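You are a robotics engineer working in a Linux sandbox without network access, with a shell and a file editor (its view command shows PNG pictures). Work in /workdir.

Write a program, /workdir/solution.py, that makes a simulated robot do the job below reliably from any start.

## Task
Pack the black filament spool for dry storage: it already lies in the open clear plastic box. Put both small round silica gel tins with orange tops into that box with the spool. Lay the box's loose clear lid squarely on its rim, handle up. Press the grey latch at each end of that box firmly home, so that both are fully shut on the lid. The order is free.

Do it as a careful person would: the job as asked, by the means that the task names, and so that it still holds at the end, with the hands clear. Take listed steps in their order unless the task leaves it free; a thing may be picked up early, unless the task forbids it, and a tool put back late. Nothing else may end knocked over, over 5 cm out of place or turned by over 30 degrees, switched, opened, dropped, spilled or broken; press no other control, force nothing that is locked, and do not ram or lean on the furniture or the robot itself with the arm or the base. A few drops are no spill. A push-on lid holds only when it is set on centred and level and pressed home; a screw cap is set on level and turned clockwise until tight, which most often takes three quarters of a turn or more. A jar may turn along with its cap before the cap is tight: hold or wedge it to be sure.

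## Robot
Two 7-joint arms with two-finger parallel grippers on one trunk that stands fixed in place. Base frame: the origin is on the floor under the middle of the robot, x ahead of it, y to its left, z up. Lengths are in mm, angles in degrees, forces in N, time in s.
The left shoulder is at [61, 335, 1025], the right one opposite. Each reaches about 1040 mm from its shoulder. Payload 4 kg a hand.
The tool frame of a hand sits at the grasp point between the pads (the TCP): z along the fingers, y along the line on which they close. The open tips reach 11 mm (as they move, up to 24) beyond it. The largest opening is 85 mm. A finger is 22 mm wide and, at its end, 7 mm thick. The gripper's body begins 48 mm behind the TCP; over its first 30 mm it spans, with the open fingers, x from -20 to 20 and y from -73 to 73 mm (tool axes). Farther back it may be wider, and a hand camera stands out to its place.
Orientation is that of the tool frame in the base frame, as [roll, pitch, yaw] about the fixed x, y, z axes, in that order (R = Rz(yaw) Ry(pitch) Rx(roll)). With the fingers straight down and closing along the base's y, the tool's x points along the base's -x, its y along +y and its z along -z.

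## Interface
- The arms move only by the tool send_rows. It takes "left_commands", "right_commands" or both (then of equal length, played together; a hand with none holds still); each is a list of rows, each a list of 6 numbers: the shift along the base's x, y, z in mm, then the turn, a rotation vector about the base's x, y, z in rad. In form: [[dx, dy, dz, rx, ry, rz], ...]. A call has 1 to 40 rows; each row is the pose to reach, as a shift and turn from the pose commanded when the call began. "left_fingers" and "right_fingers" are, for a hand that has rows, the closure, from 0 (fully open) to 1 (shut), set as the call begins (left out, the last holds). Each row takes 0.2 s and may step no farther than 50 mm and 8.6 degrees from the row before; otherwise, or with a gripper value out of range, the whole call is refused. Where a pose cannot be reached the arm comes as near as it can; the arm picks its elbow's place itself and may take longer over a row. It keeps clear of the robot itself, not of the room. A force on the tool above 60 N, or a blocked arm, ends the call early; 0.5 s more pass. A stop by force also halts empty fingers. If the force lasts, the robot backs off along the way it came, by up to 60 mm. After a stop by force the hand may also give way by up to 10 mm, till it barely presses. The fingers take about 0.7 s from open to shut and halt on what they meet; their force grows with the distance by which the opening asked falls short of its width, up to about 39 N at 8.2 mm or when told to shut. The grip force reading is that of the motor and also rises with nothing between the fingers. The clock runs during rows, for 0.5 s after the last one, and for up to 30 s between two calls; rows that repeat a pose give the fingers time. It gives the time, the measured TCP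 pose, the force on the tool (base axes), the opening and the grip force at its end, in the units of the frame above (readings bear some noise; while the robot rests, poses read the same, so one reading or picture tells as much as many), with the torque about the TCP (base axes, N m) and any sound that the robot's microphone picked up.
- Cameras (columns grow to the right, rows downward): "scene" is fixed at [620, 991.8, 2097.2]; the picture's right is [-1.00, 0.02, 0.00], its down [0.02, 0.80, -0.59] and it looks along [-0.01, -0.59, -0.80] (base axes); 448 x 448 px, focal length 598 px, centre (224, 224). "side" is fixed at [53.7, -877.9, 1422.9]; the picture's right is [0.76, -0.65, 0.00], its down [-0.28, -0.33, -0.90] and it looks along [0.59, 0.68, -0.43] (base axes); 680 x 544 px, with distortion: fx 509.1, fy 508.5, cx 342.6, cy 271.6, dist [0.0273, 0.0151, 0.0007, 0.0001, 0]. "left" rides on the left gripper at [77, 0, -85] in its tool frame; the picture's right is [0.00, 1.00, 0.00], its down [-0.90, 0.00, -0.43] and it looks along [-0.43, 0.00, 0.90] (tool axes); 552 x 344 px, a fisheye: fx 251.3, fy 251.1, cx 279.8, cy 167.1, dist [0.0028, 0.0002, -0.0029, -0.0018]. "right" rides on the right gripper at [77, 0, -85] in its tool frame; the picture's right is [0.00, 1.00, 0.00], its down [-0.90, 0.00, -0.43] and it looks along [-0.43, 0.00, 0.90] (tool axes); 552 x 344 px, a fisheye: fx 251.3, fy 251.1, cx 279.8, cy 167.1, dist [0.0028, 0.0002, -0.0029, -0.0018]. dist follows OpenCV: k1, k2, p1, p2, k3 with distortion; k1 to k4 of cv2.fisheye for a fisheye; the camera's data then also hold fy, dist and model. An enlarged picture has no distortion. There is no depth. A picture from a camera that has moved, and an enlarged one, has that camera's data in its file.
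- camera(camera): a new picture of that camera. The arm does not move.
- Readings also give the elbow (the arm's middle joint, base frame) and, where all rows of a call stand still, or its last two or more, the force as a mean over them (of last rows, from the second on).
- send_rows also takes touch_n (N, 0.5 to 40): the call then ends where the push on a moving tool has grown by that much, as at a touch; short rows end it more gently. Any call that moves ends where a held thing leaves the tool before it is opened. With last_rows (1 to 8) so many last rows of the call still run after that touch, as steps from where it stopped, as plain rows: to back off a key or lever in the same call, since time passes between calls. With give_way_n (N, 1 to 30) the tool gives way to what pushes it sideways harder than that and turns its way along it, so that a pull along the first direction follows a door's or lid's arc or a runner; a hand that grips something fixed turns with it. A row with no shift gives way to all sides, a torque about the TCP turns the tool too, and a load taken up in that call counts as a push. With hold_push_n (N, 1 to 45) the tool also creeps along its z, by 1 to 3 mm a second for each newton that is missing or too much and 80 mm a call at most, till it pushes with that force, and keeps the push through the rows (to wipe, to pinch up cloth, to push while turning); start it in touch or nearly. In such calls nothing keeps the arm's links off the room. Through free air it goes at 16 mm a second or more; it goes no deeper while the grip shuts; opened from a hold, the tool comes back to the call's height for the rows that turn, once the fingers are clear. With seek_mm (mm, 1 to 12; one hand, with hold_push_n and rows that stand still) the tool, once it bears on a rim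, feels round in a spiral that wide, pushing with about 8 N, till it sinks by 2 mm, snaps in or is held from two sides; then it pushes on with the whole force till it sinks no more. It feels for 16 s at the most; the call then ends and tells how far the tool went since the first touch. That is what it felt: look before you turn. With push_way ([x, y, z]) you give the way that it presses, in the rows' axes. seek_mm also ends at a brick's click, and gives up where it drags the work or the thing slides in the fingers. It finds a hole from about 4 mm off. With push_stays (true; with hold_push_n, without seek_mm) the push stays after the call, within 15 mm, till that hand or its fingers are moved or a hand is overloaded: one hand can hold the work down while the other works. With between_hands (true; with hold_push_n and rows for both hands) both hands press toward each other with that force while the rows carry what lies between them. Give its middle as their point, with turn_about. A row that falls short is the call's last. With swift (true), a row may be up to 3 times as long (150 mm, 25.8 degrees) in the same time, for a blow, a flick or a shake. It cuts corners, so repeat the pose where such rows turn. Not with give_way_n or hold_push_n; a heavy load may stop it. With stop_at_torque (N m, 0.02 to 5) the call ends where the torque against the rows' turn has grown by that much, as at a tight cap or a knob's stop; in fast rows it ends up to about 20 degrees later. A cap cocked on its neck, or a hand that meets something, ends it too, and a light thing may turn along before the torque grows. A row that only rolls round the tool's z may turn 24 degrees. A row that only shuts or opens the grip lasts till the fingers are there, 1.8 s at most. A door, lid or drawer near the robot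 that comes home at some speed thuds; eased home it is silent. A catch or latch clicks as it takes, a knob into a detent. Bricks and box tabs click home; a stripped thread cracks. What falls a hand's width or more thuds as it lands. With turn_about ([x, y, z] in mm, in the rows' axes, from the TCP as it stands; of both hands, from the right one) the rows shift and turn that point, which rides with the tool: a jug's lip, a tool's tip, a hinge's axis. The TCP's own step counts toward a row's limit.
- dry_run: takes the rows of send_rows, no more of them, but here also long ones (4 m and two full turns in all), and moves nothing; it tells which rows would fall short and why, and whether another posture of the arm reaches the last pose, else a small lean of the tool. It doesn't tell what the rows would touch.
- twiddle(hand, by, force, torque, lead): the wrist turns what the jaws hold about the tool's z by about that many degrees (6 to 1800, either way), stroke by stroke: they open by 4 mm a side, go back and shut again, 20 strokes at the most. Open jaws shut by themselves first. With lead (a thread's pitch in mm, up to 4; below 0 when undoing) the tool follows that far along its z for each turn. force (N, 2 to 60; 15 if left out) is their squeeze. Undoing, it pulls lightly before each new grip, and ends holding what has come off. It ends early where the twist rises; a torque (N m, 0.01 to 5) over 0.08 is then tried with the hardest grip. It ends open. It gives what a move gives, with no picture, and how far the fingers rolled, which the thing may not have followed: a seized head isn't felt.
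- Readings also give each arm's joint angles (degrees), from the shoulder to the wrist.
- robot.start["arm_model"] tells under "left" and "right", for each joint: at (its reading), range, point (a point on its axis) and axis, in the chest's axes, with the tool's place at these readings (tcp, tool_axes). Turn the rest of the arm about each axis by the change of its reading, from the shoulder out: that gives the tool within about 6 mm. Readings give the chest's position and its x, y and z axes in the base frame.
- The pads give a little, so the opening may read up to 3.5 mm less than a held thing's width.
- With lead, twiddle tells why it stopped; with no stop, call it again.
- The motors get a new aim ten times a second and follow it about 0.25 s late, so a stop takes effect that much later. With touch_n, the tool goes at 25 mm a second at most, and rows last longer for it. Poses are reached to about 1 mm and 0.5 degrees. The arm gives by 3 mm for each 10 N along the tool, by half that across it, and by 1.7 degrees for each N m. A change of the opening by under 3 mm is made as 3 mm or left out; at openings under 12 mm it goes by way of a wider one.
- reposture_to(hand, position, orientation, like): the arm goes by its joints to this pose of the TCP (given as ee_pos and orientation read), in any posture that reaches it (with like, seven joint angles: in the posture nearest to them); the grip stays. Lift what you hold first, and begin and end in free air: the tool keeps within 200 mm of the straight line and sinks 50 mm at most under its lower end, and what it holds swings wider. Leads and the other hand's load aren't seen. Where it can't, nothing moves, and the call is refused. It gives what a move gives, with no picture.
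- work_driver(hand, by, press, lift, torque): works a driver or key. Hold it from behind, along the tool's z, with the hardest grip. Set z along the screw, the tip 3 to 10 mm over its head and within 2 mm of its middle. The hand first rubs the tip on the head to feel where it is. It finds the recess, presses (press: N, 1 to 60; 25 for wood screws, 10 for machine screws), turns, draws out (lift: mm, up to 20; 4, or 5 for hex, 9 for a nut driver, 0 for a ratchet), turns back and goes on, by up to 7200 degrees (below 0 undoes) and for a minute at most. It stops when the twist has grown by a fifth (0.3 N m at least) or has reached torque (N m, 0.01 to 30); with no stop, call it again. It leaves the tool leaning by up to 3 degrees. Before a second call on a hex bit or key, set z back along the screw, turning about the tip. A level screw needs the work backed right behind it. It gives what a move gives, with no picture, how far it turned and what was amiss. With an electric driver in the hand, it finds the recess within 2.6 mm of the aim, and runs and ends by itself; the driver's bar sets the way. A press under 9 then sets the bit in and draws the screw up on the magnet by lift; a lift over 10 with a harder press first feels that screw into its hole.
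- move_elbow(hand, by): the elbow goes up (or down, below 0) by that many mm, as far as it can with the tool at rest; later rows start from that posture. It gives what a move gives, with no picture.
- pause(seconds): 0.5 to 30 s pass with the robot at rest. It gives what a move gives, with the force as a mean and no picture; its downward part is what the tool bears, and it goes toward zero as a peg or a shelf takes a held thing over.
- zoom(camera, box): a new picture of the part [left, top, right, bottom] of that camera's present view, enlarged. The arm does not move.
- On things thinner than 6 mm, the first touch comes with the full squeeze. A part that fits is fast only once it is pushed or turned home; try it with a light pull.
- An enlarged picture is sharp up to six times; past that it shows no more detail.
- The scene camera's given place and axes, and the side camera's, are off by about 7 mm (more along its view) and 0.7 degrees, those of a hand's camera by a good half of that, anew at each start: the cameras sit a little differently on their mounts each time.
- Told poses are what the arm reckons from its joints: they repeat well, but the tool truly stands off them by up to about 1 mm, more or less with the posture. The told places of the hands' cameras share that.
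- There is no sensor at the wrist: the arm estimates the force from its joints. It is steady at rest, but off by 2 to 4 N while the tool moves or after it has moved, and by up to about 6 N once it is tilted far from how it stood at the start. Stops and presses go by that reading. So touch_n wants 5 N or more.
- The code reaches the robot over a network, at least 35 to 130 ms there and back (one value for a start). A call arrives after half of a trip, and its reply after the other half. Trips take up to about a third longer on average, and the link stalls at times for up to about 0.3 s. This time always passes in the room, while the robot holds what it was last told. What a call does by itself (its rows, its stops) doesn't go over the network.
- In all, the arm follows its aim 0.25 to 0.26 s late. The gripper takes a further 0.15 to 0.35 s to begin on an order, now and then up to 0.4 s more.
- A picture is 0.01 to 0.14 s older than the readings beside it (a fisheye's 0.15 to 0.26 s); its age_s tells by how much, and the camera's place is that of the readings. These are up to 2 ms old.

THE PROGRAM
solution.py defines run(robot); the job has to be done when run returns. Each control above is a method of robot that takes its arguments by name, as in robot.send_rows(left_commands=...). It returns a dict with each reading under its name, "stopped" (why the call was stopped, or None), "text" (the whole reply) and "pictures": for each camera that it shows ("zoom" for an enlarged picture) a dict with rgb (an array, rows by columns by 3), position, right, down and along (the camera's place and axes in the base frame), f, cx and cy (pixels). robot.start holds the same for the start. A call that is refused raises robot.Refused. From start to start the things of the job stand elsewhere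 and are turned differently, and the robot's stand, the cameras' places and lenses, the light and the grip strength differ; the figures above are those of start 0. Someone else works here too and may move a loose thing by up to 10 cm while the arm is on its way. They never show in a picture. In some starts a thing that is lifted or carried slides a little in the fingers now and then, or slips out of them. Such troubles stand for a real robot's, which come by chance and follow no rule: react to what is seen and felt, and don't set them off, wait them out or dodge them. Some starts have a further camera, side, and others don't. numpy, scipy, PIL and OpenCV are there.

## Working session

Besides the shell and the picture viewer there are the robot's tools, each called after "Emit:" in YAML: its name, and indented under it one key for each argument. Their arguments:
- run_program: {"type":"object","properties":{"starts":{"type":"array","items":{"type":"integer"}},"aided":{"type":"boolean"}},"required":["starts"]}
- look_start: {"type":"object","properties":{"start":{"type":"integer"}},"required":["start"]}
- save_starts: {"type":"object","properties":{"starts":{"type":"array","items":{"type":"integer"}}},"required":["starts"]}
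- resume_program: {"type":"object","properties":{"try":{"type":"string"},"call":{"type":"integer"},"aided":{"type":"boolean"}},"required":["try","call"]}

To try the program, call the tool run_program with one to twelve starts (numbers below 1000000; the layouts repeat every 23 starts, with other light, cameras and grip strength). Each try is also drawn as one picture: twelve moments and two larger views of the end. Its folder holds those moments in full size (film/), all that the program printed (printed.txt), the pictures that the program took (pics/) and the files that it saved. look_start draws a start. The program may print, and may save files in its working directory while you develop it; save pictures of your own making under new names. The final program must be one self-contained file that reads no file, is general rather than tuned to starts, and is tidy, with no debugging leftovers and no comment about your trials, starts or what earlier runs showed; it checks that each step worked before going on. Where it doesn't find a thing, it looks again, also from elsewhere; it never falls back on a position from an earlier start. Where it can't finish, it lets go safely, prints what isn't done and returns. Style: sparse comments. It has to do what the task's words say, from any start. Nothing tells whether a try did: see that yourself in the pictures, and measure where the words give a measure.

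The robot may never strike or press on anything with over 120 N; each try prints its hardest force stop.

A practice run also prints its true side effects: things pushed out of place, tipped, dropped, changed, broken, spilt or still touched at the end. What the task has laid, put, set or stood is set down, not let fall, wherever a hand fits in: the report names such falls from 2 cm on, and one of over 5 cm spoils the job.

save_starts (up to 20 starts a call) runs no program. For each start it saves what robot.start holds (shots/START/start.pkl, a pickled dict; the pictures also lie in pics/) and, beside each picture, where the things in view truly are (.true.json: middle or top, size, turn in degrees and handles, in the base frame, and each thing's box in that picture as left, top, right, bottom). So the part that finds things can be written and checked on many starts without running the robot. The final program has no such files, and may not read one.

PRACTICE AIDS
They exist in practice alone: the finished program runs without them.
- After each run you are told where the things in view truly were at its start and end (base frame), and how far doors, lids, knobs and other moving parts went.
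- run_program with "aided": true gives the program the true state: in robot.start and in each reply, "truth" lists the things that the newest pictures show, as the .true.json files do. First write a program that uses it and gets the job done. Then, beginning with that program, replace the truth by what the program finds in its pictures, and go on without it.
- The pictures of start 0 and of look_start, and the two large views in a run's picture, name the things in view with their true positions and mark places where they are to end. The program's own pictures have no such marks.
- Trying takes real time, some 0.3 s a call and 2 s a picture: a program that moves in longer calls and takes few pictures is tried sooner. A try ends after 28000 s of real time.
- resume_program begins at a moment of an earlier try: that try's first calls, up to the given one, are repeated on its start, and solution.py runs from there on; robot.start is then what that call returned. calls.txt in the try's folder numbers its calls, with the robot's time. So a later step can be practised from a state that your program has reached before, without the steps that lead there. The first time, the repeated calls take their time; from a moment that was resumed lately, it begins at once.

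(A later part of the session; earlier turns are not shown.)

```bash
cd /workdir; cat dev/parts/d_job.py
```

```text
CAMERA = np.array([77.0, 0.0, -85.0])
CAMERA_LEAN = 25.4
TIN_OPENING, TIN_RELEASE = 74, 62


def tip_depth(lean, opening):
    """How far the fingers' lowest corner lies under the tool point."""
    reach = 26.5 - 14 * (opening / 85.0) ** 2.5
    return reach * np.cos(np.radians(lean)) + 12 * abs(np.sin(np.radians(lean)))


def cheapest(routes):
    return min((r for r in routes if r), key=lambda r: r.cost, default=None)


class Job:
    def __init__(self, robot):
        self.robot = robot
        self.arms = [Arm(robot, side) for side in ('left', 'right')]
        self.eyes = Eyes(robot)
        self.lidded = False

    def obstacles(self, tins=()):
        things = [(*t[:2], TIN_RADIUS, t[2] + TIN_HEIGHT / 2) for t in tins]
        things.append((*self.eyes.spool[:2], SPOOL_RADIUS, DESK + SPOOL_TOP))
        return Obstacles(self.eyes.box, things, self.lidded)

    def other(self, arm):
        return self.arms[arm is self.arms[0]]

    def park(self, arm):
        """Draws the hand back in front of its shoulder."""
        arm.rise()
        shoulder = arm.model.shoulder
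        if np.hypot(*(arm.aim[:2, 3] - shoulder[:2])) < 400 and abs(arm.aim[1, 3]) > 280:
            return
        side = np.sign(shoulder[1])
        routes = [Route([tool((*(shoulder + 340 * towards(side * turn))[:2], TRAVEL + 60), heading, 10)], abs(turn - 15) / 5)
                  for turn in (0, 15, 30) for heading in range(0, 360, 45)]
        route = arm.best_route(routes, self.obstacles())
        if route:
            arm.begin(route)

    def view(self, arm, target, distance, turn=0.0):
        """Points the hand camera at the target from about that distance, turned that much from the arm's line."""
        line = bearing(target - arm.model.shoulder)
        routes = []
        for scale, slant, share in itertools.product((1, 0.85, 1.15), (0, 12, 24, 36, 48), (1, 0.7, 0.4)):
            heading = line + share * turn
            ray = np.sin(np.radians(slant)) * towards(heading) - np.cos(np.radians(slant)) * UP
            T = tool((0, 0, 0), heading, slant + CAMERA_LEAN - 8)
            T = shifted(T, target - scale * distance * ray - apply(T, CAMERA))
            if T[2, 3] > TRAVEL - 40:
                routes.append(Route([T], 40 * abs(scale - 1) + slant / 3 + (1 - share) * abs(turn) / 2))
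        route = arm.best_route(routes, self.obstacles())
        if not route:
            return False
        arm.rise()
        arm.begin(route, opening=85)
        print('view', arm.side, route.poses[0][:3, 3].round(), route.cost, route.posture is not None, arm.joints)
        return True

    def study_box(self, arm):
        self.park(self.other(arm))
        for turn in (-45, 45, 0):
            if self.view(arm, apply(self.eyes.box, [0, 0, RIM]), 400, turn):
                self.eyes.look(arm.side, 'box')

    def in_box(self, tin):
        return bool(np.all(abs(apply(inverse(self.eyes.box), tin)[:2]) < FLOOR_HALF))

    def tin_routes(self, arm, tin, others, spots):
        """Ways to carry the tin to one of the spots, each given with a cost of its own."""
        obstacles, routes = self.obstacles(others), []
        line = bearing(tin - arm.model.shoulder)

        def grip(lean):
            return tool((-12 * np.sin(np.radians(lean)), 0, tip_depth(lean, 2 * TIN_RADIUS) + 2), 0, lean)

        def shafts(bases, headings, T, slant, opening, wanted):
            """The grip at each base and heading, and the cost of going out: slant mm along the fingers, then up."""
            turns = np.array([flat(0, 0, 0, h) for h in headings])
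            rises = np.r_[0, 20, np.linspace(45, TRAVEL - 30 - bases[0][2] - T[2, 3], 10)]
            shaft = np.array([raised(drawn_back(T, T[2, 3] + min(z, slant)), T[2, 3] + z) for z in rises])
            poses = np.array([pose(base) for base in bases])[:, None, None] @ (turns[:, None] @ shaft)
            room = hand_clearance(poses, opening, obstacles).min(-1)
            stretch = abs(arm.model.stretch(poses) - 0.68).max(-1)
            costs = 1.5 * np.maximum(0, wanted - room) + 200 * np.maximum(0, stretch - 0.24)
            return poses[:, :, 0], np.where((room > 6) & (stretch < 0.305), costs, np.inf)

        fine, coarse = np.arange(0, 360, 7.5), np.arange(0, 360, 15)
        for lean in (0, 10, 20, 30, 40, 50, 58, -10, -20):
            starts = [(slant, *shafts([tin - TIN_HEIGHT / 2 * UP], fine, grip(lean), slant, TIN_OPENING, 20))
                      for slant in (0, 70)]
            if not any(np.isfinite(costs).any() for _, _, costs in starts):
                continue
            tip = max(0, lean - 30) * self.in_box(spots[0][0])
            setting = pose((TIN_RADIUS, 0, 0), (0, tip, 0)) @ pose((-TIN_RADIUS, 0, 0)) @ grip(lean)
            places, place_costs = shafts([s for s, _ in spots], coarse, setting, np.inf, TIN_RELEASE, 25)
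            place_costs += np.array([cost for _, cost in spots])[:, None]
            for slant, (picks,), (pick_costs,) in starts:
                for pick, heading, cost in zip(picks, fine, pick_costs):
                    costs = cost + place_costs + abs(wrap(coarse - heading)) / 20
                    for k in np.argsort(costs.min(0))[:7:2]:
                        if not np.isfinite(costs[:, k].min()):
                            break
                        place = places[costs[:, k].argmin(), k]
                        near = raised(drawn_back(pick, pick[2, 3] + slant), pick[2, 3] + 70)
                        high = DESK + RIM + 70 if self.in_box(place[:3, 3]) else near[2, 3]
                        routes.append(Route([raised(near, TRAVEL - 30), near, pick, near, raised(near, high),
                                             drawn_back(place, high), place, drawn_back(place, TRAVEL - 30)],
                                            costs[:, k].min() + abs(wrap(heading - line)) / 25 + abs(lean - 15) / 5
                                            + slant / 20 + tip / 4))
        return routes

    def tin_plan(self, tin, others, spots):
        obstacles = self.obstacles(others)
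        spots = [(s, cost) for s, cost in spots if obstacles(s + 10 * UP) > TIN_RADIUS + 20]
        return cheapest(arm.best_route(self.tin_routes(arm, tin, others, spots), obstacles) for arm in self.arms if spots)

    def tin_route(self, tin, others):
        """Into the box; failing that, along the desk to a place from which there is a way into it."""
        box = self.eyes.box
        grid = [apply(box, (x, y, FLOOR)) for x in range(-75, 101, 25) for y in range(-150, 151, 25)]
        spots = [(s, 0 if any(map(self.in_box, others)) else 20 - np.linalg.norm(s - self.eyes.spool) / 12) for s in grid]
        route = self.tin_plan(tin, others, spots)
        x, y, _ = apply(inverse(box), tin)
        for along in (-150, 150, -220, 220, -300, 300):
            if route:
                break
            stop = apply(box, (x, y + along, 0))
            if slab_distance(abs(apply(inverse(self.eyes.lid), stop)[:2]) - LID_HALF) > 60:
                onward = self.tin_plan(stop + TIN_HEIGHT / 2 * UP, others, spots)
                route = onward and onward.cost < 60 and self.tin_plan(tin, others, [(stop, 0)])
        return route

    def put_tin(self, index):
        eyes = self.eyes
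        route = self.tin_route(eyes.tins[index], [t for k, t in enumerate(eyes.tins) if k != index])
        if not route:
            raise Trouble('no way to reach a tin')
        arm = route.arm
        print('tin route', arm.side, route.cost, route.posture, [(T[:3, 3].round().tolist(), round(yaw_of(T)), round(180 - tilt_of(T))) for T in route.poses[[2, 6]]])
        self.park(self.other(arm))
        arm.rise()
        was = eyes.tins[index].copy()
        arm.begin(route, TIN_OPENING)
        eyes.look(arm.side, 'tin_high')
        if np.linalg.norm(eyes.tins[index] - was) > 6:
            raise Trouble('the tin was moved')
        _, near, pick, _, up, across, place, out = route.poses
        arm.move(near, rest=2)
        eyes.look(arm.side, 'tin_near')
        if np.linalg.norm(eyes.tins[index] - was) > 6:
            raise Trouble('the tin was moved')
        arm.move(pick, step=10, touch=12)
        arm.grip(0)
        print('grip', arm.width, arm.at[:3, 3], arm.force)
        if abs(arm.width - 47) > 4:
            arm.grip(TIN_OPENING)
            raise Trouble('missed the tin')
        try:
            arm.move(between(pick, near, 0.2), step=8, rest=2)
            eyes.look(arm.side, 'tin_held')
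            arm.move(near, up, across, step=30, rest=2)
            eyes.look(arm.side, 'tin_across')
            print('across', arm.width)
            arm.move(drawn_back(place, place[2, 3] + 25), step=30, rest=2)
            eyes.look(arm.side, 'tin_low')
            arm.move(place, step=5, touch=8)
        except Trouble:
            print('width', arm.width, arm.at[:3, 3])
            eyes.look(arm.side, 'tin_lost')
            raise
        print('placed', arm.width, arm.at[:3, 3], arm.force)
        arm.grip(TIN_RELEASE)
        arm.move(drawn_back(place, place[2, 3] + 90), step=25, rest=2)
        eyes.look(arm.side, 'tin_placed')
        arm.move(out, rest=2)
        eyes.look(arm.side, 'tin_out')
        if not self.in_box(eyes.tins[index]):
            raise Trouble('not in the box yet')

    def lid_gap(self, lid):
        """How far the lid is from the box and its latches, seen from above."""
        x, y = apply(inverse(self.eyes.box) @ lid, outline(LID_HALF, count=21))[:, :2].T
        return min(slab_distance([abs(x) - BOX_HALF[0], abs(y) - BOX_HALF[1]]).min(),
                   slab_distance([abs(x) - LATCH_HALF, abs(y) - PIVOT_Y - 54]).min())

    def lid_routes(self, arm, lid):
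        box, obstacles = self.eyes.box, self.obstacles()
        local = apply(inverse(box), lid[:3, 3])
        away = box[:3, 1] * np.sign(local[1]) if abs(local[1]) > BOX_HALF[1] else box[:3, 0] * np.sign(local[0])
        aside = next((d for d in range(0, 150, 10) if self.lid_gap(shifted(lid, d * away)) > 25), 150) * away
        back = -towards(bearing(lid[:3, 3] - arm.model.shoulder))
        back -= away * min(0.0, back @ away)
        carry, routes = DESK + RIM + 40, []
        for lean, post, flip, pull in itertools.product(range(15, 55, 5), (0, 180), (0, 180), (20, 80)):
            s, c = np.sin(np.radians(lean)), np.cos(np.radians(lean))
            grip = tool((POST - 24 * s + 8 * c) * towards(post) + (0, HANDLE_Y, LID_TOP + tip_depth(lean, 10) + 0.5), post, lean)
            seat = box @ flat(0, 0, RIM - SKIRT, flip)
            lifted = shifted(lid, 22 * UP)
            clear = shifted(lifted, aside + pull * back)
            high, above = raised(clear, carry), raised(seat, carry)
            middle = between(high, above, 0.5)
            middle = shifted(middle, -90 * towards(bearing(middle[:3, 3] - arm.model.shoulder)))
            pick = lid @ grip
            start = raised(shifted(pick, (pull + 40) * back), TRAVEL - 20)
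            poses = np.array([start, shifted(pick, 55 * UP), pick] + [L @ grip for L in (lifted, clear, high, middle, above, seat)])
            stretch = arm.model.stretch(poses).max()
            if stretch > 0.988:
                continue
            column = np.array([between(poses[a], poses[a + 1], k / 6) for a in (0, 1, 4) for k in range(7)])
            room = hand_clearance(column, 40, obstacles).min()
            if room > 8:
                routes.append(Route(poses, 0.8 * max(0, 40 - room) + 200 * max(0, stretch - 0.93) + abs(lean - 35) / 4
                                    + pull / 30 + apart(lid, seat)[1] / 20, grip=grip, flip=flip, lean=lean))
        return routes

    def lid_plan(self, lid):
        return cheapest(arm.best_route(self.lid_routes(arm, lid), self.obstacles()) for arm in self.arms)

    def drag_lid(self):
        """Slides the lid along the desk to where a hand can take it by the handle's corner."""
        lid, obstacles = self.eyes.lid, self.obstacles()
        handle = apply(lid, (0, HANDLE_Y, HANDLE_Z))
        arm = min(self.arms, key=lambda a: np.linalg.norm(handle - a.model.shoulder))
        line = bearing(arm.model.shoulder - handle)
        for length, turn in itertools.product((50, 75, 100, 125), (0, -35, 35, -70, 70)):
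            goal = shifted(lid, length * towards(line + turn))
            if self.lid_gap(goal) < min(20, self.lid_gap(lid)):
                continue
            if not any(arm.model.stretch(r.poses).max() < 0.975 for r in self.lid_routes(arm, goal)) or not self.lid_plan(goal):
                continue
            routes = []
            for post, lean, roll in itertools.product((0, 180), (0, 15, 30), (0, -12, 12, -22, 22, -32, 32)):
                grip = tool((0, HANDLE_Y, HANDLE_Z + 5), post, lean, roll)
                pick, drop = lid @ grip, goal @ grip
                start = raised(shifted(pick, 120 * towards(line)), TRAVEL - 20)
                poses = np.array([start, pick @ pose((0, 0, -60)), pick, drop, drop @ pose((0, 0, -60)),
                                  raised(shifted(drop, 60 * towards(line)), TRAVEL - 20)])
                column = np.array([between(poses[a], poses[a + 1], k / 6) for a in range(5) for k in range(7)])
                if hand_clearance(column, 40, obstacles).min() > 15:
                    routes.append(Route(poses, abs(roll) / 4 + abs(lean - 15) / 5 + 200 * max(0, arm.model.stretch(poses).max() - 0.93)))
            route = arm.best_route(routes, obstacles)
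            if route:
                break
        else:
            raise Trouble('the lid is out of reach')
        print('drag', length, turn, route.cost)
        _, near, pick, drop, off, out = route.poses
        self.park(self.other(arm))
        arm.rise()
        arm.begin(route, 40)
        arm.move(near, rest=2)
        self.eyes.look(arm.side, 'drag_near')
        arm.move(pick, step=10, touch=12)
        arm.grip(0)
        print('drag grip', arm.width)
        arm.move(drop, step=8, rest=1)
        arm.grip(40)
        arm.move(off, out, rest=2)
        self.eyes.look(arm.side, 'drag_done')

    def settle(self, arm, goal):
        for _ in range(3):
            shift, turn = difference(arm.at, goal)
            if np.linalg.norm(shift) < 0.6 and np.degrees(np.linalg.norm(turn)) < 0.15:
                break
            aim = shifted(arm.aim, shift)
            aim[:3, :3] = Rotation.from_rotvec(turn).as_matrix() @ aim[:3, :3]
            arm.move(aim, rest=2)
            print('  settle', np.round(difference(arm.at, goal)[0], 1), np.degrees(difference(arm.at, goal)[1]).round(2))

    def put_lid(self):
        eyes = self.eyes
        arm = min(self.arms, key=lambda a: np.linalg.norm(eyes.lid[:3, 3] - a.model.shoulder))
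        route = self.lid_plan(eyes.lid)
        if route:
            arm = route.arm
        if arm.side not in self.studied:
            self.study_box(arm); self.studied.add(arm.side)
        for turn in (0, 40):
            if self.view(arm, eyes.lid[:3, 3], 480, turn):
                eyes.look(arm.side, 'lid_view')
        route = self.lid_plan(eyes.lid)
        if not route:
            self.drag_lid()
            route = self.lid_plan(eyes.lid)
            if not route:
                raise Trouble('no way to take the lid')
        arm = route.arm
        print('lid route', arm.side, route.cost, route.posture, route.lean, route.flip, route.poses[:, :3, 3].round().tolist())
        self.park(self.other(arm))
        arm.rise()
        was = eyes.lid.copy()
        arm.begin(route, 60)
        eyes.look(arm.side, 'lid_high')
        _, near, pick, lifted, clear, high, middle, above, seat = route.poses
        if apart(eyes.lid, was)[0] > 5:
            raise Trouble('the lid was moved')
        arm.move(near, rest=2, opening=40)
        eyes.look(arm.side, 'lid_near')
        if apart(eyes.lid, was)[0] > 5:
            raise Trouble('the lid was moved')
        arm.move(pick, step=8, touch=12, rest=1)
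        print('at pick', arm.at[:3, 3] - pick[:3, 3], arm.force)
        arm.grip(0)
        print('grip', arm.width, arm.at[:3, 3] - pick[:3, 3], arm.force)
        eyes.look(arm.side, 'lid_gripped')
        arm.move(lifted, step=5, rest=3)
        eyes.look(arm.side, 'lid_lifted')
        print('  tool', arm.at[:3, 3], arm.width)
        arm.move(clear, high, step=20, rest=3)
        eyes.look(arm.side, 'lid_up')
        arm.move(middle, step=20, rest=3)
        eyes.look(arm.side, 'lid_middle')
        arm.move(above, step=20, rest=3)
        eyes.look(arm.side, 'lid_above')
        print('  tool', arm.at[:3, 3], arm.width)
        fix = (eyes.box[:3, 3] - eyes.lid[:3, 3] + above[:3, 3] - arm.at[:3, 3]) * (1, 1, 0) * -1 * -1
        fix = (eyes.box[:3, 3] - eyes.lid[:3, 3] - (above[:3, 3] - arm.at[:3, 3])) * (1, 1, 0)
        seat = shifted(seat, fix)
        arm.move(shifted(seat, 22 * UP), step=8, rest=2)
        self.settle(arm, shifted(seat, 22 * UP))
        eyes.look(arm.side, 'lid_hover')
        arm.move(shifted(arm.aim, -23 * UP), step=3, touch=12, rest=3)
        print('seat', arm.at[:3, 3] - seat[:3, 3], arm.force)
        eyes.look(arm.side, 'lid_down')
        arm.grip(40)
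        self.lidded = True
        arm.move(arm.aim @ pose((0, 0, -70)), step=20, rest=2)
        eyes.look(arm.side, 'lid_released')
        if self.view(arm, apply(eyes.box, [0, 0, RIM]), 400, 0):
            eyes.look(arm.side, 'lidded')

    def latch_routes(self, arm, end):
        hinge, routes = self.eyes.box @ latch_frame(end, 0), []
        inward = hinge[:3, 1]
        obstacles = Obstacles(self.eyes.box, lidded=True, latches=())
        for turn, lean, along in itertools.product((0, -15, 15, -30, 30, -42, 42, -52, 52, -62, 62), (56, 64, 72), (0, -35, 35)):
            T = tool((0, 0, 0), bearing(inward) + turn, lean)
            corners = apply(T, [(11, y, 25) for y in (-8, 8)])
            tip = corners[np.argmax(corners @ inward)]
            arc = [shifted(T, apply(self.eyes.box @ latch_frame(end, a), (along, -2, 37)) - tip)
                   for a in (105, 90, 75, 60, 45, 30, 15, 3)]
            near = shifted(arc[0], -45 * inward - 25 * T[:3, 2])
            poses = np.array([raised(near, TRAVEL - 20), near] + arc)
            stretch = arm.model.stretch(poses).max()
            balls = hand_balls(0)
            balls = balls[balls[:, 2] < -30]
            room = (obstacles(np.array([apply(P, balls[:, :3]) for P in poses])) - balls[:, 3]).min()
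            if room > 5:
                routes.append(Route(poses, abs(turn) / 4 + abs(lean - 72) / 5 + abs(along) / 4 + 200 * max(0, stretch - 0.93)
                                    + max(0, 20 - room), inward=inward, end=end, note=(turn, lean, along, room)))
        return routes

    def shut_latches(self):
        eyes = self.eyes
        options = [[arm.best_route(self.latch_routes(arm, end), self.obstacles()) for arm, end in zip(self.arms, ends)]
                   for ends in ((1, -1), (-1, 1))]
        options = [o for o in options if all(o)]
        if not options:
            raise Trouble('the latches are out of reach')
        routes = min(options, key=lambda o: sum(r.cost for r in o))
        for route in routes:
            arm = route.arm
            print('latch route', arm.side, route.end, route.cost, route.note, route.posture)
            arm.rise()
            arm.begin(route, 0)
            eyes.look(arm.side, 'latch_high')
            arm.move(route.poses[1], rest=2)
            eyes.look(arm.side, 'latch_near')
            print('  joints', arm.joints, arm.model.forward(arm.joints[None])[1][0, 3].round())
        for route in routes:
            arm = route.arm
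            arm.move(route.poses[2], step=15, rest=3)
            route.rest = arm.force
            for T in route.poses[3:]:
                pass
            arm.move(*route.poses[3:], step=6, rest=3, touch=12)
            print('  arc', arm.at[:3, 3] - route.poses[-1][:3, 3], arm.force - route.rest)
            eyes.look(arm.side, 'latch_pressed')
        for k in range(8):
            rows = {}
            for route in routes:
                arm = route.arm
                goal = shifted(arm.aim, 2 * route.inward)
                rows[arm.side + '_commands'] = arm.rows([goal] * 3)
                arm.aim = goal
            reply = self.robot.send_rows(**rows)
            for route in routes:
                route.arm.read(reply)
            push = [(r.rest - r.arm.force) @ r.inward for r in routes]
            print('  press', np.round(push, 1), [round((r.arm.at[:3, 3] - r.poses[-1][:3, 3]) @ r.inward, 1) for r in routes], [l for l in reply['text'].split('\n') if 'sound' in l or 'click' in l])
            if min(push) > 18 or max(push) > 30:
                break
        rows = {}
        for route in routes:
            arm = route.arm
            goals = [shifted(arm.aim, -d * route.inward) for d in (4, 10, 20, 35, 55, 70, 70, 70)]
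            rows[arm.side + '_commands'] = arm.rows(goals)
            arm.aim = goals[-1]
        reply = self.robot.send_rows(**rows)
        for route in routes:
            route.arm.read(reply)
            eyes.look(route.arm.side, 'latch_shut')
            route.arm.move(raised(route.arm.aim, TRAVEL - 20), rest=2)
            eyes.look(route.arm.side, 'latch_shut_high')

    def attempt(self, step, *args):
        for _ in range(5):
            try:
                return step(*args)
            except Trouble as trouble:
                print('TROUBLE', trouble)
                for arm in self.arms:
                    arm.rise()

    def run(self):
        arm = min(self.arms, key=lambda a: np.linalg.norm(self.eyes.box[:3, 3] - a.model.shoulder))
        self.study_box(arm); self.studied = {arm.side}
        for index in (0, 1):
            self.attempt(self.put_tin, index)
        self.attempt(self.put_lid)
        self.attempt(self.shut_latches)


def run(robot):
    np.set_printoptions(suppress=True, precision=2, legacy='1.25')
    send = robot.send_rows
    def spy(**kw):
        reply = send(**kw)
        extra = [l for l in reply['text'].split('\n') if not l.startswith(('left_', 'right_', 'chest', 't:', 'left joints', 'right joints'))]
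        if extra or reply['stopped']:
            print('   >>', reply['t'], str(extra)[:90])
        return reply
    robot.send_rows = spy
    Job(robot).run()
```

Emit:
resume_program:
  try: "runs/012_start1"
  call: 77
  aided: true

```text
start 1: the program ran to its end; ended at 226 s after 36 calls; force stops 0; side effects: box low lid is still touched; picture: runs/013_start1/film.png
truly, at the start (base frame, mm): silica gel tin middle [530.0, 450.0, 751.0], turned -90.0 degrees; low storage box top [750.0, 100.0, 744.0], turned 0.0 degrees; silica gel tin middle [538.0, 295.0, 751.0], turned -108.0 degrees; low storage box lid middle [715.0, -397.0, 765.0], turned -87.0 degrees; low storage box rim top [750.0, 100.0, 980.0], turned 0.0 degrees; low storage box front latch middle [750.0, -182.0, 950.0], turned to 70.0 degrees (shut 0.0, open 70.0); low storage box back latch middle [750.0, 382.0, 950.0], turned to 70.0 degrees (shut 0.0, open 70.0)
truly, at the end (base frame, mm): silica gel tin middle [729.0, 222.0, 755.0], turned -89.0 degrees; low storage box top [757.0, 96.0, 744.0], turned 1.0 degrees; silica gel tin middle [830.0, 200.0, 755.0], turned -166.0 degrees; low storage box lid middle [756.0, 108.0, 1017.0], turned 1.0 degrees; low storage box rim top [757.0, 96.0, 980.0], turned 1.0 degrees; low storage box front latch middle [764.0, -186.0, 950.0], turned to 70.0 degrees (shut 0.0, open 70.0); low storage box back latch middle [751.0, 378.0, 950.0], turned to 70.0 degrees (shut 0.0, open 70.0); low storage box middle [757.0, 96.0, 860.0], turned 1.0 degrees; filament spool middle [770.0, -12.0, 775.0], turned 1.0 degrees; car outline ornament middle [1065.0, -10.0, 779.0], turned -90.0 degrees; left desk unit top drawer middle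 [728.0, -50.0, 627.0], slid to 0.0 (shut 0.0, open 400.0)
truly, parts that move: low storage box front latch turns from 0 (shut) to 70 (open) degrees: 70 at the start, 70 to 70 on the way, 70 at the end; low storage box back latch turns from 0 (shut) to 70 (open) degrees: 70 at the start, 70 to 70 on the way, 70 at the end; left desk unit top drawer slides from 0 (shut) to 400 (open) mm: 0 at the start, 0 to 0 on the way, 0 at the end; left desk unit fourth drawer slides from 0 (shut) to 400 (open) mm: 0 at the start, 0 to 0 on the way, 0 at the end; orange organiser top row left drawer slides from 0 (shut) to 80 (open) mm: 0 at the start, 0 to 0 on the way, 0 at the end; portal printer print head slides from -135 (shut) to 135 (open) mm: -110 at the start, -110 to -110 on the way, -110 at the end; middle desk unit top drawer slides from 0 (shut) to 400 (open) mm: 0 at the start, 0 to 0 on the way, 0 at the end; middle desk unit fourth drawer slides from 0 (shut) to 400 (open) mm: 0 at the start, 0 to 0 on the way, 0 at the end
# down 4 0 0 lid [3. 0. 6.] 2 box [750. 100.] tcp [3.3 0.2 4.2] F [-0.8  1.7  4.2]
# []
#    wiggled lid [-2.  2.  0.] 0 box [754.  98.] tcp [ 2.7 -0.2 -0.3] F [-1.7 -1.2 10. ]
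# down 4 -4 0 lid [ 1. -2.  0.] 0 box [754.  98.] tcp [ 5.6 -3.6 -0.3] F [-1.6 -0.4  5.3]
# []
#    wiggled lid [-1.  1.  0.] 0 box [755.  95.] tcp [ 5.  -4.7 -0.4] F [-1.8 -2.6  8.5]
# down -5 5 0.0 lid [-10.  11.  12.] 1 box [755.  95.] tcp [-4.7  5.5 12.8] F [-1.2 -0.4  1.5]
# []
#    wiggled lid [ 0. 12.  6.] 1 box [747.  93.] tcp [-4.7  4.8  7.7] F [-1.4 -3.2  8.3]
# down 0 0 1.2 lid [ 3.  9. 12.] 0 box [747.  93.] tcp [ 2.2  2.4 11.3] F [ 0.9 -2.3  1.5]
# []
#    wiggled lid [-2.  2.  0.] 0 box [753.  96.] tcp [ 2.  -2.4 -1. ] F [-4.1 -6.8  8.4]
# down -4 -4 -1.0 lid [-7.  5. 12.] 0 box [753.  96.] tcp [-5.2 -0.1 11.1] F [-1.  -0.2  4.2]
# []
#    wiggled lid [-1.  2.  0.] 0 box [746.  98.] tcp [-5.7 -1.  -1.1] F [-3.4 -4.2  7.6]
# down 7 7 1.0 lid [11.  9. 12.] 0 box [746.  98.] tcp [ 9.1  8.1 11.1] F [-0.4 -2.1  2.9]
# []
#    wiggled lid [-1. 10.  6.] 1 box [757.  96.] tcp [8.2 7.2 7.3] F [-3.  -2.7  9.8]
```

```bash
cd /workdir/dev; cat looks.py lib0.py common.py meas.py mont.py; ls ../shots/0 ../shots/0/pics; cat ../shots/0/pics/*scene.true.json | head -c 2500
```

```text
import json,glob,os,numpy as np
from meas import loadpic
def looks(run):
    d=f'/workdir/runs/{run}'; L=json.load(open(d+'/looks.json'))
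    fs=[f for f in sorted(glob.glob(d+'/pics/*.png'),key=lambda f:int(os.path.basename(f).split('_')[0])) if not os.path.basename(f).startswith('000')]
    assert len(fs)==len(L),(len(fs),len(L))
    for l,f in zip(L,fs): l['file']=f
    return L
if __name__=='__main__':
    import sys,cv2
    cols=int(sys.argv[1]); ims=[]; sc=float(os.environ.get('SC',1))
    for a in sys.argv[2:]:
        run,tags=a.split(':'); L=looks(run)
        for t in tags.split(','):
            t,_,k=t.partition('#'); l=[l for l in L if l['tag']==t][int(k or -1)]
            im=cv2.resize(cv2.imread(l['file']),None,fx=sc,fy=sc,interpolation=cv2.INTER_CUBIC); cv2.putText(im,run+' '+t,(4,14),0,0.5,(0,255,255),1); ims.append(im)
    while len(ims)%cols: ims.append(ims[0]*0)
    cv2.imwrite('/workdir/dev/m.png',np.vstack([np.hstack(ims[i:i+cols]) for i in range(0,len(ims),cols)]))
import numpy as np, cv2, pickle
from scipy.spatial.transform import Rotation as Rot

def rot_of(o): return Rot.from_euler('xyz', o, degrees=True)
def down(yaw=0.0, lean=0.0):
    # fingers down; yaw about z; lean tips the fingers towards -tool x
    return Rot.from_euler('z', yaw, degrees=True) * Rot.from_euler('y', -lean, degrees=True) * Rot.from_matrix(np.diag([-1.,1,-1]))

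class Arm:
    def __init__(s, robot, side, st):
        s.robot=robot; s.side=side; s.st=st
        s.p=np.array(st['r'][side+'_ee_pos'],float); s.R=rot_of(st['r'][side+'_orientation'])
    def rows(s,p,R,step=40,dstep=7,extra=0):
        d=np.asarray(p,float)-s.p; rv=(R*s.R.inv()).as_rotvec()
        n=int(max(1,np.ceil(np.linalg.norm(d)/step),np.ceil(np.degrees(np.linalg.norm(rv))/dstep)))
        return [list(d*k/n)+list(rv*k/n) for k in list(range(1,n+1))+[n]*extra]
    def move(s,p=None,R=None,step=40,dstep=7,extra=0,fingers=None,**kw):
        p=s.p if p is None else np.asarray(p,float); R=s.R if R is None else R
        rows=s.rows(p,R,step,dstep,extra)
        if fingers is not None: kw[s.side+'_fingers']=fingers
        r=s.robot.send_rows(**{s.side+'_commands':rows},**kw)
        s.st['r']=r
        mp=np.array(r[s.side+'_ee_pos']); mR=rot_of(r[s.side+'_orientation'])
        print(s.side,'goal',np.round(p,1),'got',mp,r[s.side+'_orientation'],'F',r[s.side+'_ft_force'],'M',r[s.side+'_moment'],'w',r[s.side+'_width'],'J',r[s.side+'_joint angles'],'stop',r['stopped'])
        if r['stopped'] or np.linalg.norm(mp-p)>5: s.p,s.R=mp,mR; print(r['text'])
        else: s.p,s.R=p,R
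        return r

def project(pic, P):
    P=np.asarray(P,float)
    M=np.array([pic['right'],pic['down'],pic['along']],float)
    q=(P-np.asarray(pic['position']))@M.T
    f=pic['f']; fy=pic.get('fy',f); model=pic.get('model')
    if model=='fisheye':
        r=np.hypot(q[...,0],q[...,1]); th=np.arctan2(r,q[...,2]); k=pic['dist']
        d=th*(1+k[0]*th**2+k[1]*th**4+k[2]*th**6+k[3]*th**8)/np.maximum(r,1e-9)
        x,y=q[...,0]*d,q[...,1]*d
    else:
        z=np.where(q[...,2]>1,q[...,2],np.nan)
        x,y=q[...,0]/z,q[...,1]/z
        if model=='radial':
            k1,k2,p1,p2,k3=pic['dist']; r2=x*x+y*y; g=1+k1*r2+k2*r2**2+k3*r2**3
            x,y=x*g+2*p1*x*y+p2*(r2+2*x*x), y*g+p1*(r2+2*y*y)+2*p2*x*y
    return np.stack([pic['cx']+f*x,pic['cy']+fy*y],-1)

def zoom_at(robot,cam,P,half,base=None):
    base=base or robot.camera(camera=cam)['pictures'][cam]
    u,v=project(base,P); h,w=base['rgb'].shape[:2]
    u=np.clip(u,half,w-half); v=np.clip(v,half,h-half)
    return robot.zoom(camera=cam,box=[int(u-half),int(v-half),int(u+half),int(v+half)])['pictures']['zoom']

def cam_pose(eye,target,xdir):
    """tool pose so that the hand camera sits at eye and looks at target; xdir ~ tool x"""
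    a=np.asarray(target,float)-eye; a/=np.linalg.norm(a)
    u=np.asarray(xdir,float); u=u-a*(u@a); u/=np.linalg.norm(u)
    dn=-u; rt=np.cross(dn,a)
    C=np.array([[0,1,0],[-.9035,0,-.4286],[-.4286,0,.9035]])
    R=Rot.from_matrix(np.array([rt,dn,a]).T@C)
    return np.asarray(eye)-R.apply([77,0,-85]),R
import numpy as np
from scipy.spatial.transform import Rotation as Rot
def skew(a): return np.array([[0,-a[2],a[1]],[a[2],0,-a[0]],[-a[1],a[0],0]])
class Kin:
    def __init__(s,start,side):
        m=start['arm_model'][side]; c=np.array(start['chest position']); A=np.array(start['chest axes']).T
        s.at=np.array(m['at']); s.lo,s.hi=np.array(m['range']).T
        s.pt=np.array(m['point'])@A.T+c; ax=np.array(m['axis'])@A.T; s.ax=ax/np.linalg.norm(ax,axis=1)[:,None]
        s.tcp=A@m['tcp']+c; s.R0=Rot.from_matrix(A@np.array(m['tool_axes']).T).as_matrix()
        s.K=np.array([skew(a) for a in s.ax]); s.K2=s.K@s.K
    def fk(s,q):
        d=np.radians(np.asarray(q)-s.at); R=np.eye(3); t=np.zeros(3); pts=[]; axs=[]
        E=np.eye(3)+np.sin(d)[:,None,None]*s.K+(1-np.cos(d))[:,None,None]*s.K2
        for i in range(7):
            p=R@s.pt[i]+t; pts.append(p); axs.append(R@s.ax[i])
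            R=R@E[i]; t=p-R@s.pt[i]
        return R@s.tcp+t,R@s.R0,np.array(pts),np.array(axs)
    def ik(s,p,R,q,n=60,margin=3):
        q=np.array(q,float); mid=(s.lo+s.hi)/2; half=(s.hi-s.lo)/2
        for it in range(n):
            P,Q,pts,axs=s.fk(q)
            e=np.r_[p-P,300*Rot.from_matrix(R@Q.T).as_rotvec()]
            if np.linalg.norm(e)<0.5 and it>8: break
            J=np.vstack([np.cross(axs,P-pts).T,300*axs.T])
            Ji=J.T@np.linalg.inv(J@J.T+400*np.eye(6))
            z=-0.15*((q-mid)/half)**5*(it<n-15)
            dq=Ji@e+(z-Ji@(J@z))
            dq*=min(1,0.35/np.abs(dq).max())
            q=np.clip(q+np.degrees(dq),s.lo+margin,s.hi-margin)
        return q,np.linalg.norm(e)

def tool(yaw,lean=0.0):
    return Rot.from_euler('z',yaw,degrees=True)*Rot.from_euler('y',-lean,degrees=True)*Rot.from_matrix(np.diag([1.,-1,-1]))
def repost(arm,p,R,seed=None):
    k=Kin(arm.robot.start,arm.side)
    if seed is None: seed=[0,35,0,70,0,70,0]
    q,e=k.ik(np.array(p,float),R.as_matrix(),seed)
    r=arm.robot.reposture_to(hand=arm.side,position=[float(x) for x in p],orientation=list(R.as_euler('xyz',degrees=True)),like=list(q))
    print('repost',np.round(q),e,r[arm.side+'_joint angles'],r[arm.side+'_ee_pos'],r['t'],r['stopped'])
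    arm.p=np.array(p,float); arm.R=R; arm.st['r']=r
    return r
def tr(r,names=('lid','latch')):
    for o in r.get('truth',[]):
        if any(n in o['name'] for n in names): print('   T',{k:v for k,v in o.items() if k in('name','centre','yaw','tilt','foot_top_z','handles','now','top')})
import pickle, json, glob, numpy as np
def load(s):
    return pickle.load(open(f'/workdir/shots/{s}/start.pkl','rb'))
def truth(s):
    seen={}
    for f in glob.glob(f'/workdir/shots/{s}/pics/*.true.json'):
        for o in json.load(open(f))['things']:
            o=dict(o); o.pop('box',None); seen[json.dumps(o)]=o
    return list(seen.values())
import sys, json, cv2, numpy as np
sys.path.insert(0,'/workdir/dev')
from lib0 import project
def loadpic(f):
    p=json.load(open(f.replace('.png','.json')))
    p={k:(np.array(v) if isinstance(v,list) else v) for k,v in p.items()}
    p['rgb']=cv2.imread(f)[:,:,::-1].copy(); return p
def rectify(pic,o,ex,ey,xr,yr,res):
    xs=np.arange(xr[0],xr[1],res); ys=np.arange(yr[0],yr[1],res)
    P=np.asarray(o,float)+xs[None,:,None]*np.asarray(ex,float)+ys[:,None,None]*np.asarray(ey,float)
    uv=np.nan_to_num(project(pic,P),nan=-1).astype(np.float32)
    return cv2.remap(pic['rgb'],uv[...,0],uv[...,1],cv2.INTER_CUBIC)
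def grid(im,xr,yr,res,step=10):
    im=im[:,:,::-1].copy()
    for x in range(int(np.ceil(xr[0]/step))*step,int(xr[1]),step):
        u=int((x-xr[0])/res); cv2.line(im,(u,0),(u,8),(0,255,255),1); cv2.putText(im,str(x),(u-10,20),0,0.35,(0,255,255),1)
        for y in range(int(np.ceil(yr[0]/step))*step,int(yr[1]),step): cv2.circle(im,(u,int((y-yr[0])/res)),1,(0,255,0),-1)
    for y in range(int(np.ceil(yr[0]/step))*step,int(yr[1]),step):
        v=int((y-yr[0])/res); cv2.line(im,(0,v),(8,v),(0,255,255),1); cv2.putText(im,str(y),(10,v+4),0,0.35,(0,255,255),1)
    return im
import sys, cv2, numpy as np, os
def mont(files,out,cols=3,W=640,H=560):
    ims=[]
    for f in files:
        im=cv2.imread(f) if isinstance(f,str) else f
        h,w=im.shape[:2]; k=min(W/w,H/h)
        im=cv2.resize(im,None,fx=k,fy=k,interpolation=cv2.INTER_AREA if k<1 else cv2.INTER_CUBIC)
        c=np.zeros((H,W,3),np.uint8); c[:min(H,im.shape[0]),:min(W,im.shape[1])]=im[:H,:W]
        if isinstance(f,str): cv2.putText(c,f.split('/')[-3][:14]+' '+os.path.basename(f) if f.count('/')>1 else f,(5,18),0,0.55,(0,255,255),1)
        ims.append(c)
    while len(ims)%cols: ims.append(np.zeros((H,W,3),np.uint8))
    cv2.imwrite(out,np.vstack([np.hstack(ims[i:i+cols]) for i in range(0,len(ims),cols)]))
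if __name__=='__main__':
    a=sys.argv[1:]; cols,W,H=3,640,560
    if a[0].startswith('-'): cols,W,H=map(int,a[0][1:].split(',')); a=a[1:]
    mont(a,'/workdir/dev/m.png',cols,W,H)
../shots/0:
pics
start.pkl

../shots/0/pics:
000_left.json
000_left.png
000_left.true.json
000_right.json
000_right.png
000_right.true.json
000_scene.json
000_scene.png
000_scene.true.json
000_side.json
000_side.png
000_side.true.json
{"time_s": 0.0, "things": [{"name": "silica gel tin", "centre": [584.0, 492.0, 751.0], "size": [48.0, 48.0, 22.0], "yaw": 89.0, "tilt": 0, "foot_top_z": [740.0, 762.0], "box": [229, 391, 250, 415]}, {"name": "low storage box", "top": [800.0, 100.0, 744.0], "size": [285.0, 430.0], "yaw": 0.0}, {"name": "silica gel tin", "centre": [581.0, 275.0, 751.0], "size": [48.0, 48.0, 22.0], "yaw": 94.0, "tilt": 0, "foot_top_z": [740.0, 762.0], "box": [227, 308, 246, 329]}, {"name": "low storage box lid", "centre": [780.0, -400.0, 765.0], "size": [343.0, 498.0, 50.0], "yaw": -90.0, "tilt": 0, "foot_top_z": [740.0, 790.0], "handles": [[680.0, -400.0, 783.0]], "box": [81, 91, 247, 175]}, {"name": "low storage box rim", "top": [800.0, 100.0, 980.0], "size": [16.0, 12.0], "yaw": 0.0}, {"name": "low storage box front latch", "centre": [800.0, -182.0, 950.0], "handles": [[800.0, -199.0, 946.0]], "moves": "turns", "axis": [1.0, 0.0, 0.0], "pivot": [800.0, -152.0, 940.0], "now": 70.0, "shut_open": [0.0, 70.0], "box": [117, 124, 181, 147]}, {"name": "low storage box back latch", "centre": [800.0, 382.0, 950.0], "handles": [[800.0, 399.0, 946.0]], "moves": "turns", "axis": [-1.0, 0.0, 0.0], "pivot": [800.0, 352.0, 940.0], "now": 70.0, "shut_open": [0.0, 70.0], "box": [94, 310, 177, 333]}]}
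```

```bash
cd /workdir/dev; SC=1.15 python3 looks.py 3 '012_start1:box#0,box#1,box#2,tin_high#0,tin_near#0,tin_low#0,lid_view#0,lid_high,lid_near,lid_lifted,lid_hover,lidded'
```

```text
(no output)
```

View /workdir/dev/m.png

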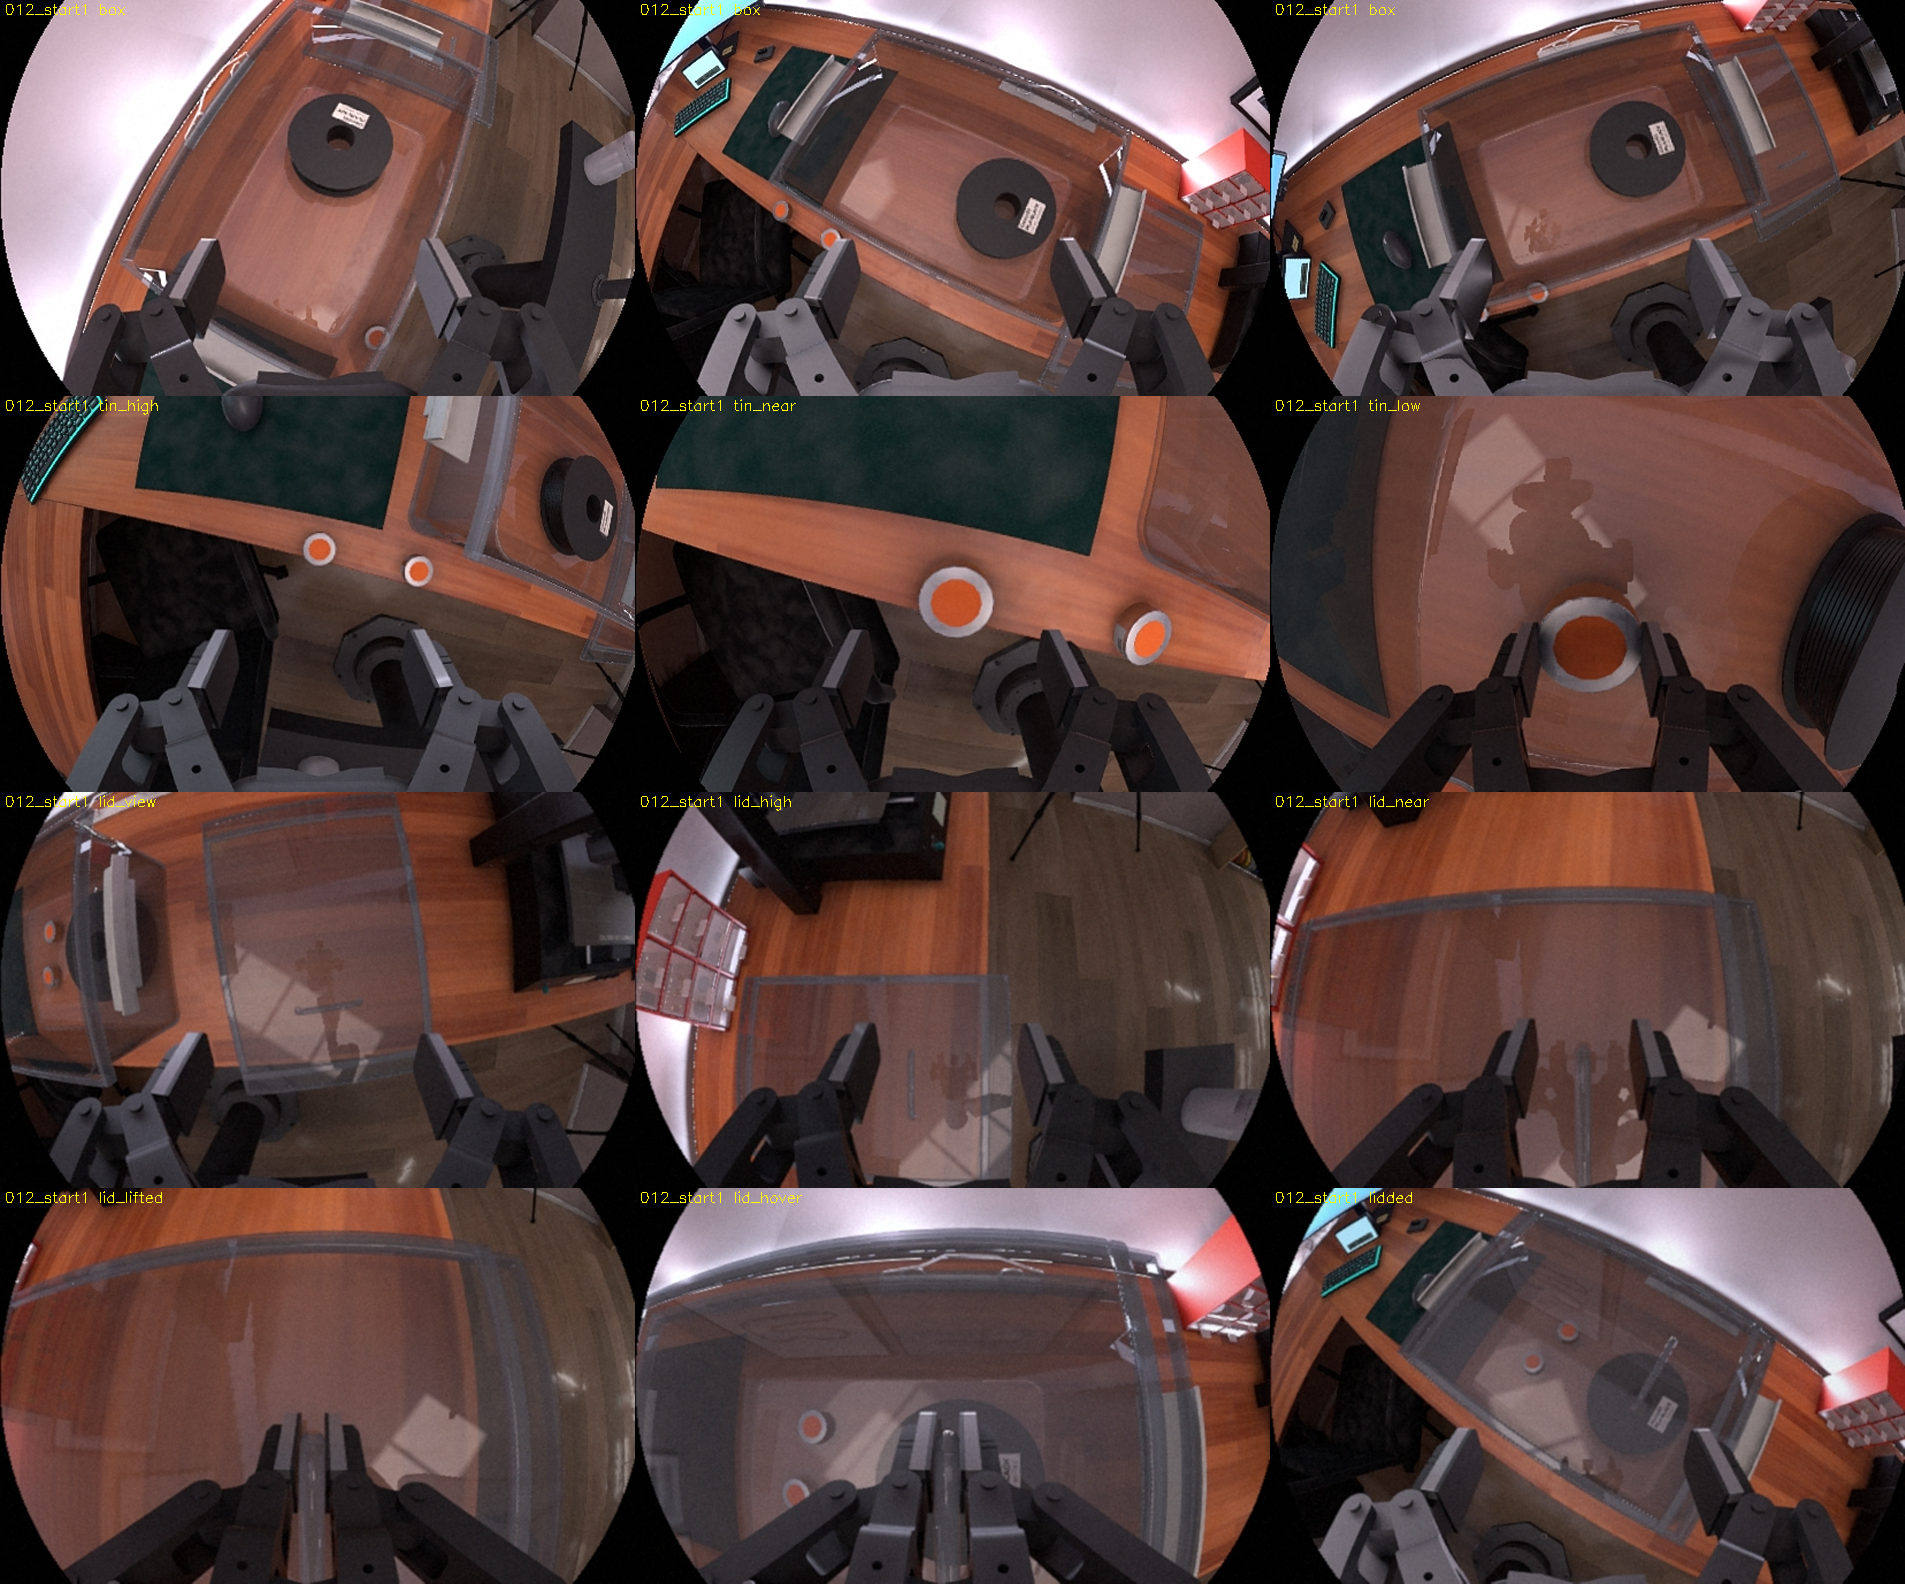

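```bash
cd /workdir/dev; python3 mont.py -4,480,448 ../shots/{0,3,4,9,11,13,17,20,22,25,28,30}/pics/000_scene.png; cp m.png m1.png; ls ../shots/*/pics/000_side.png | wc -l; python3 mont.py -3,640,512 $(ls ../shots/{0,3,4,9,11,13,17,20,22,25,28,30}/pics/000_side.png 2>/dev/null | head -6)
```

```text
32
```

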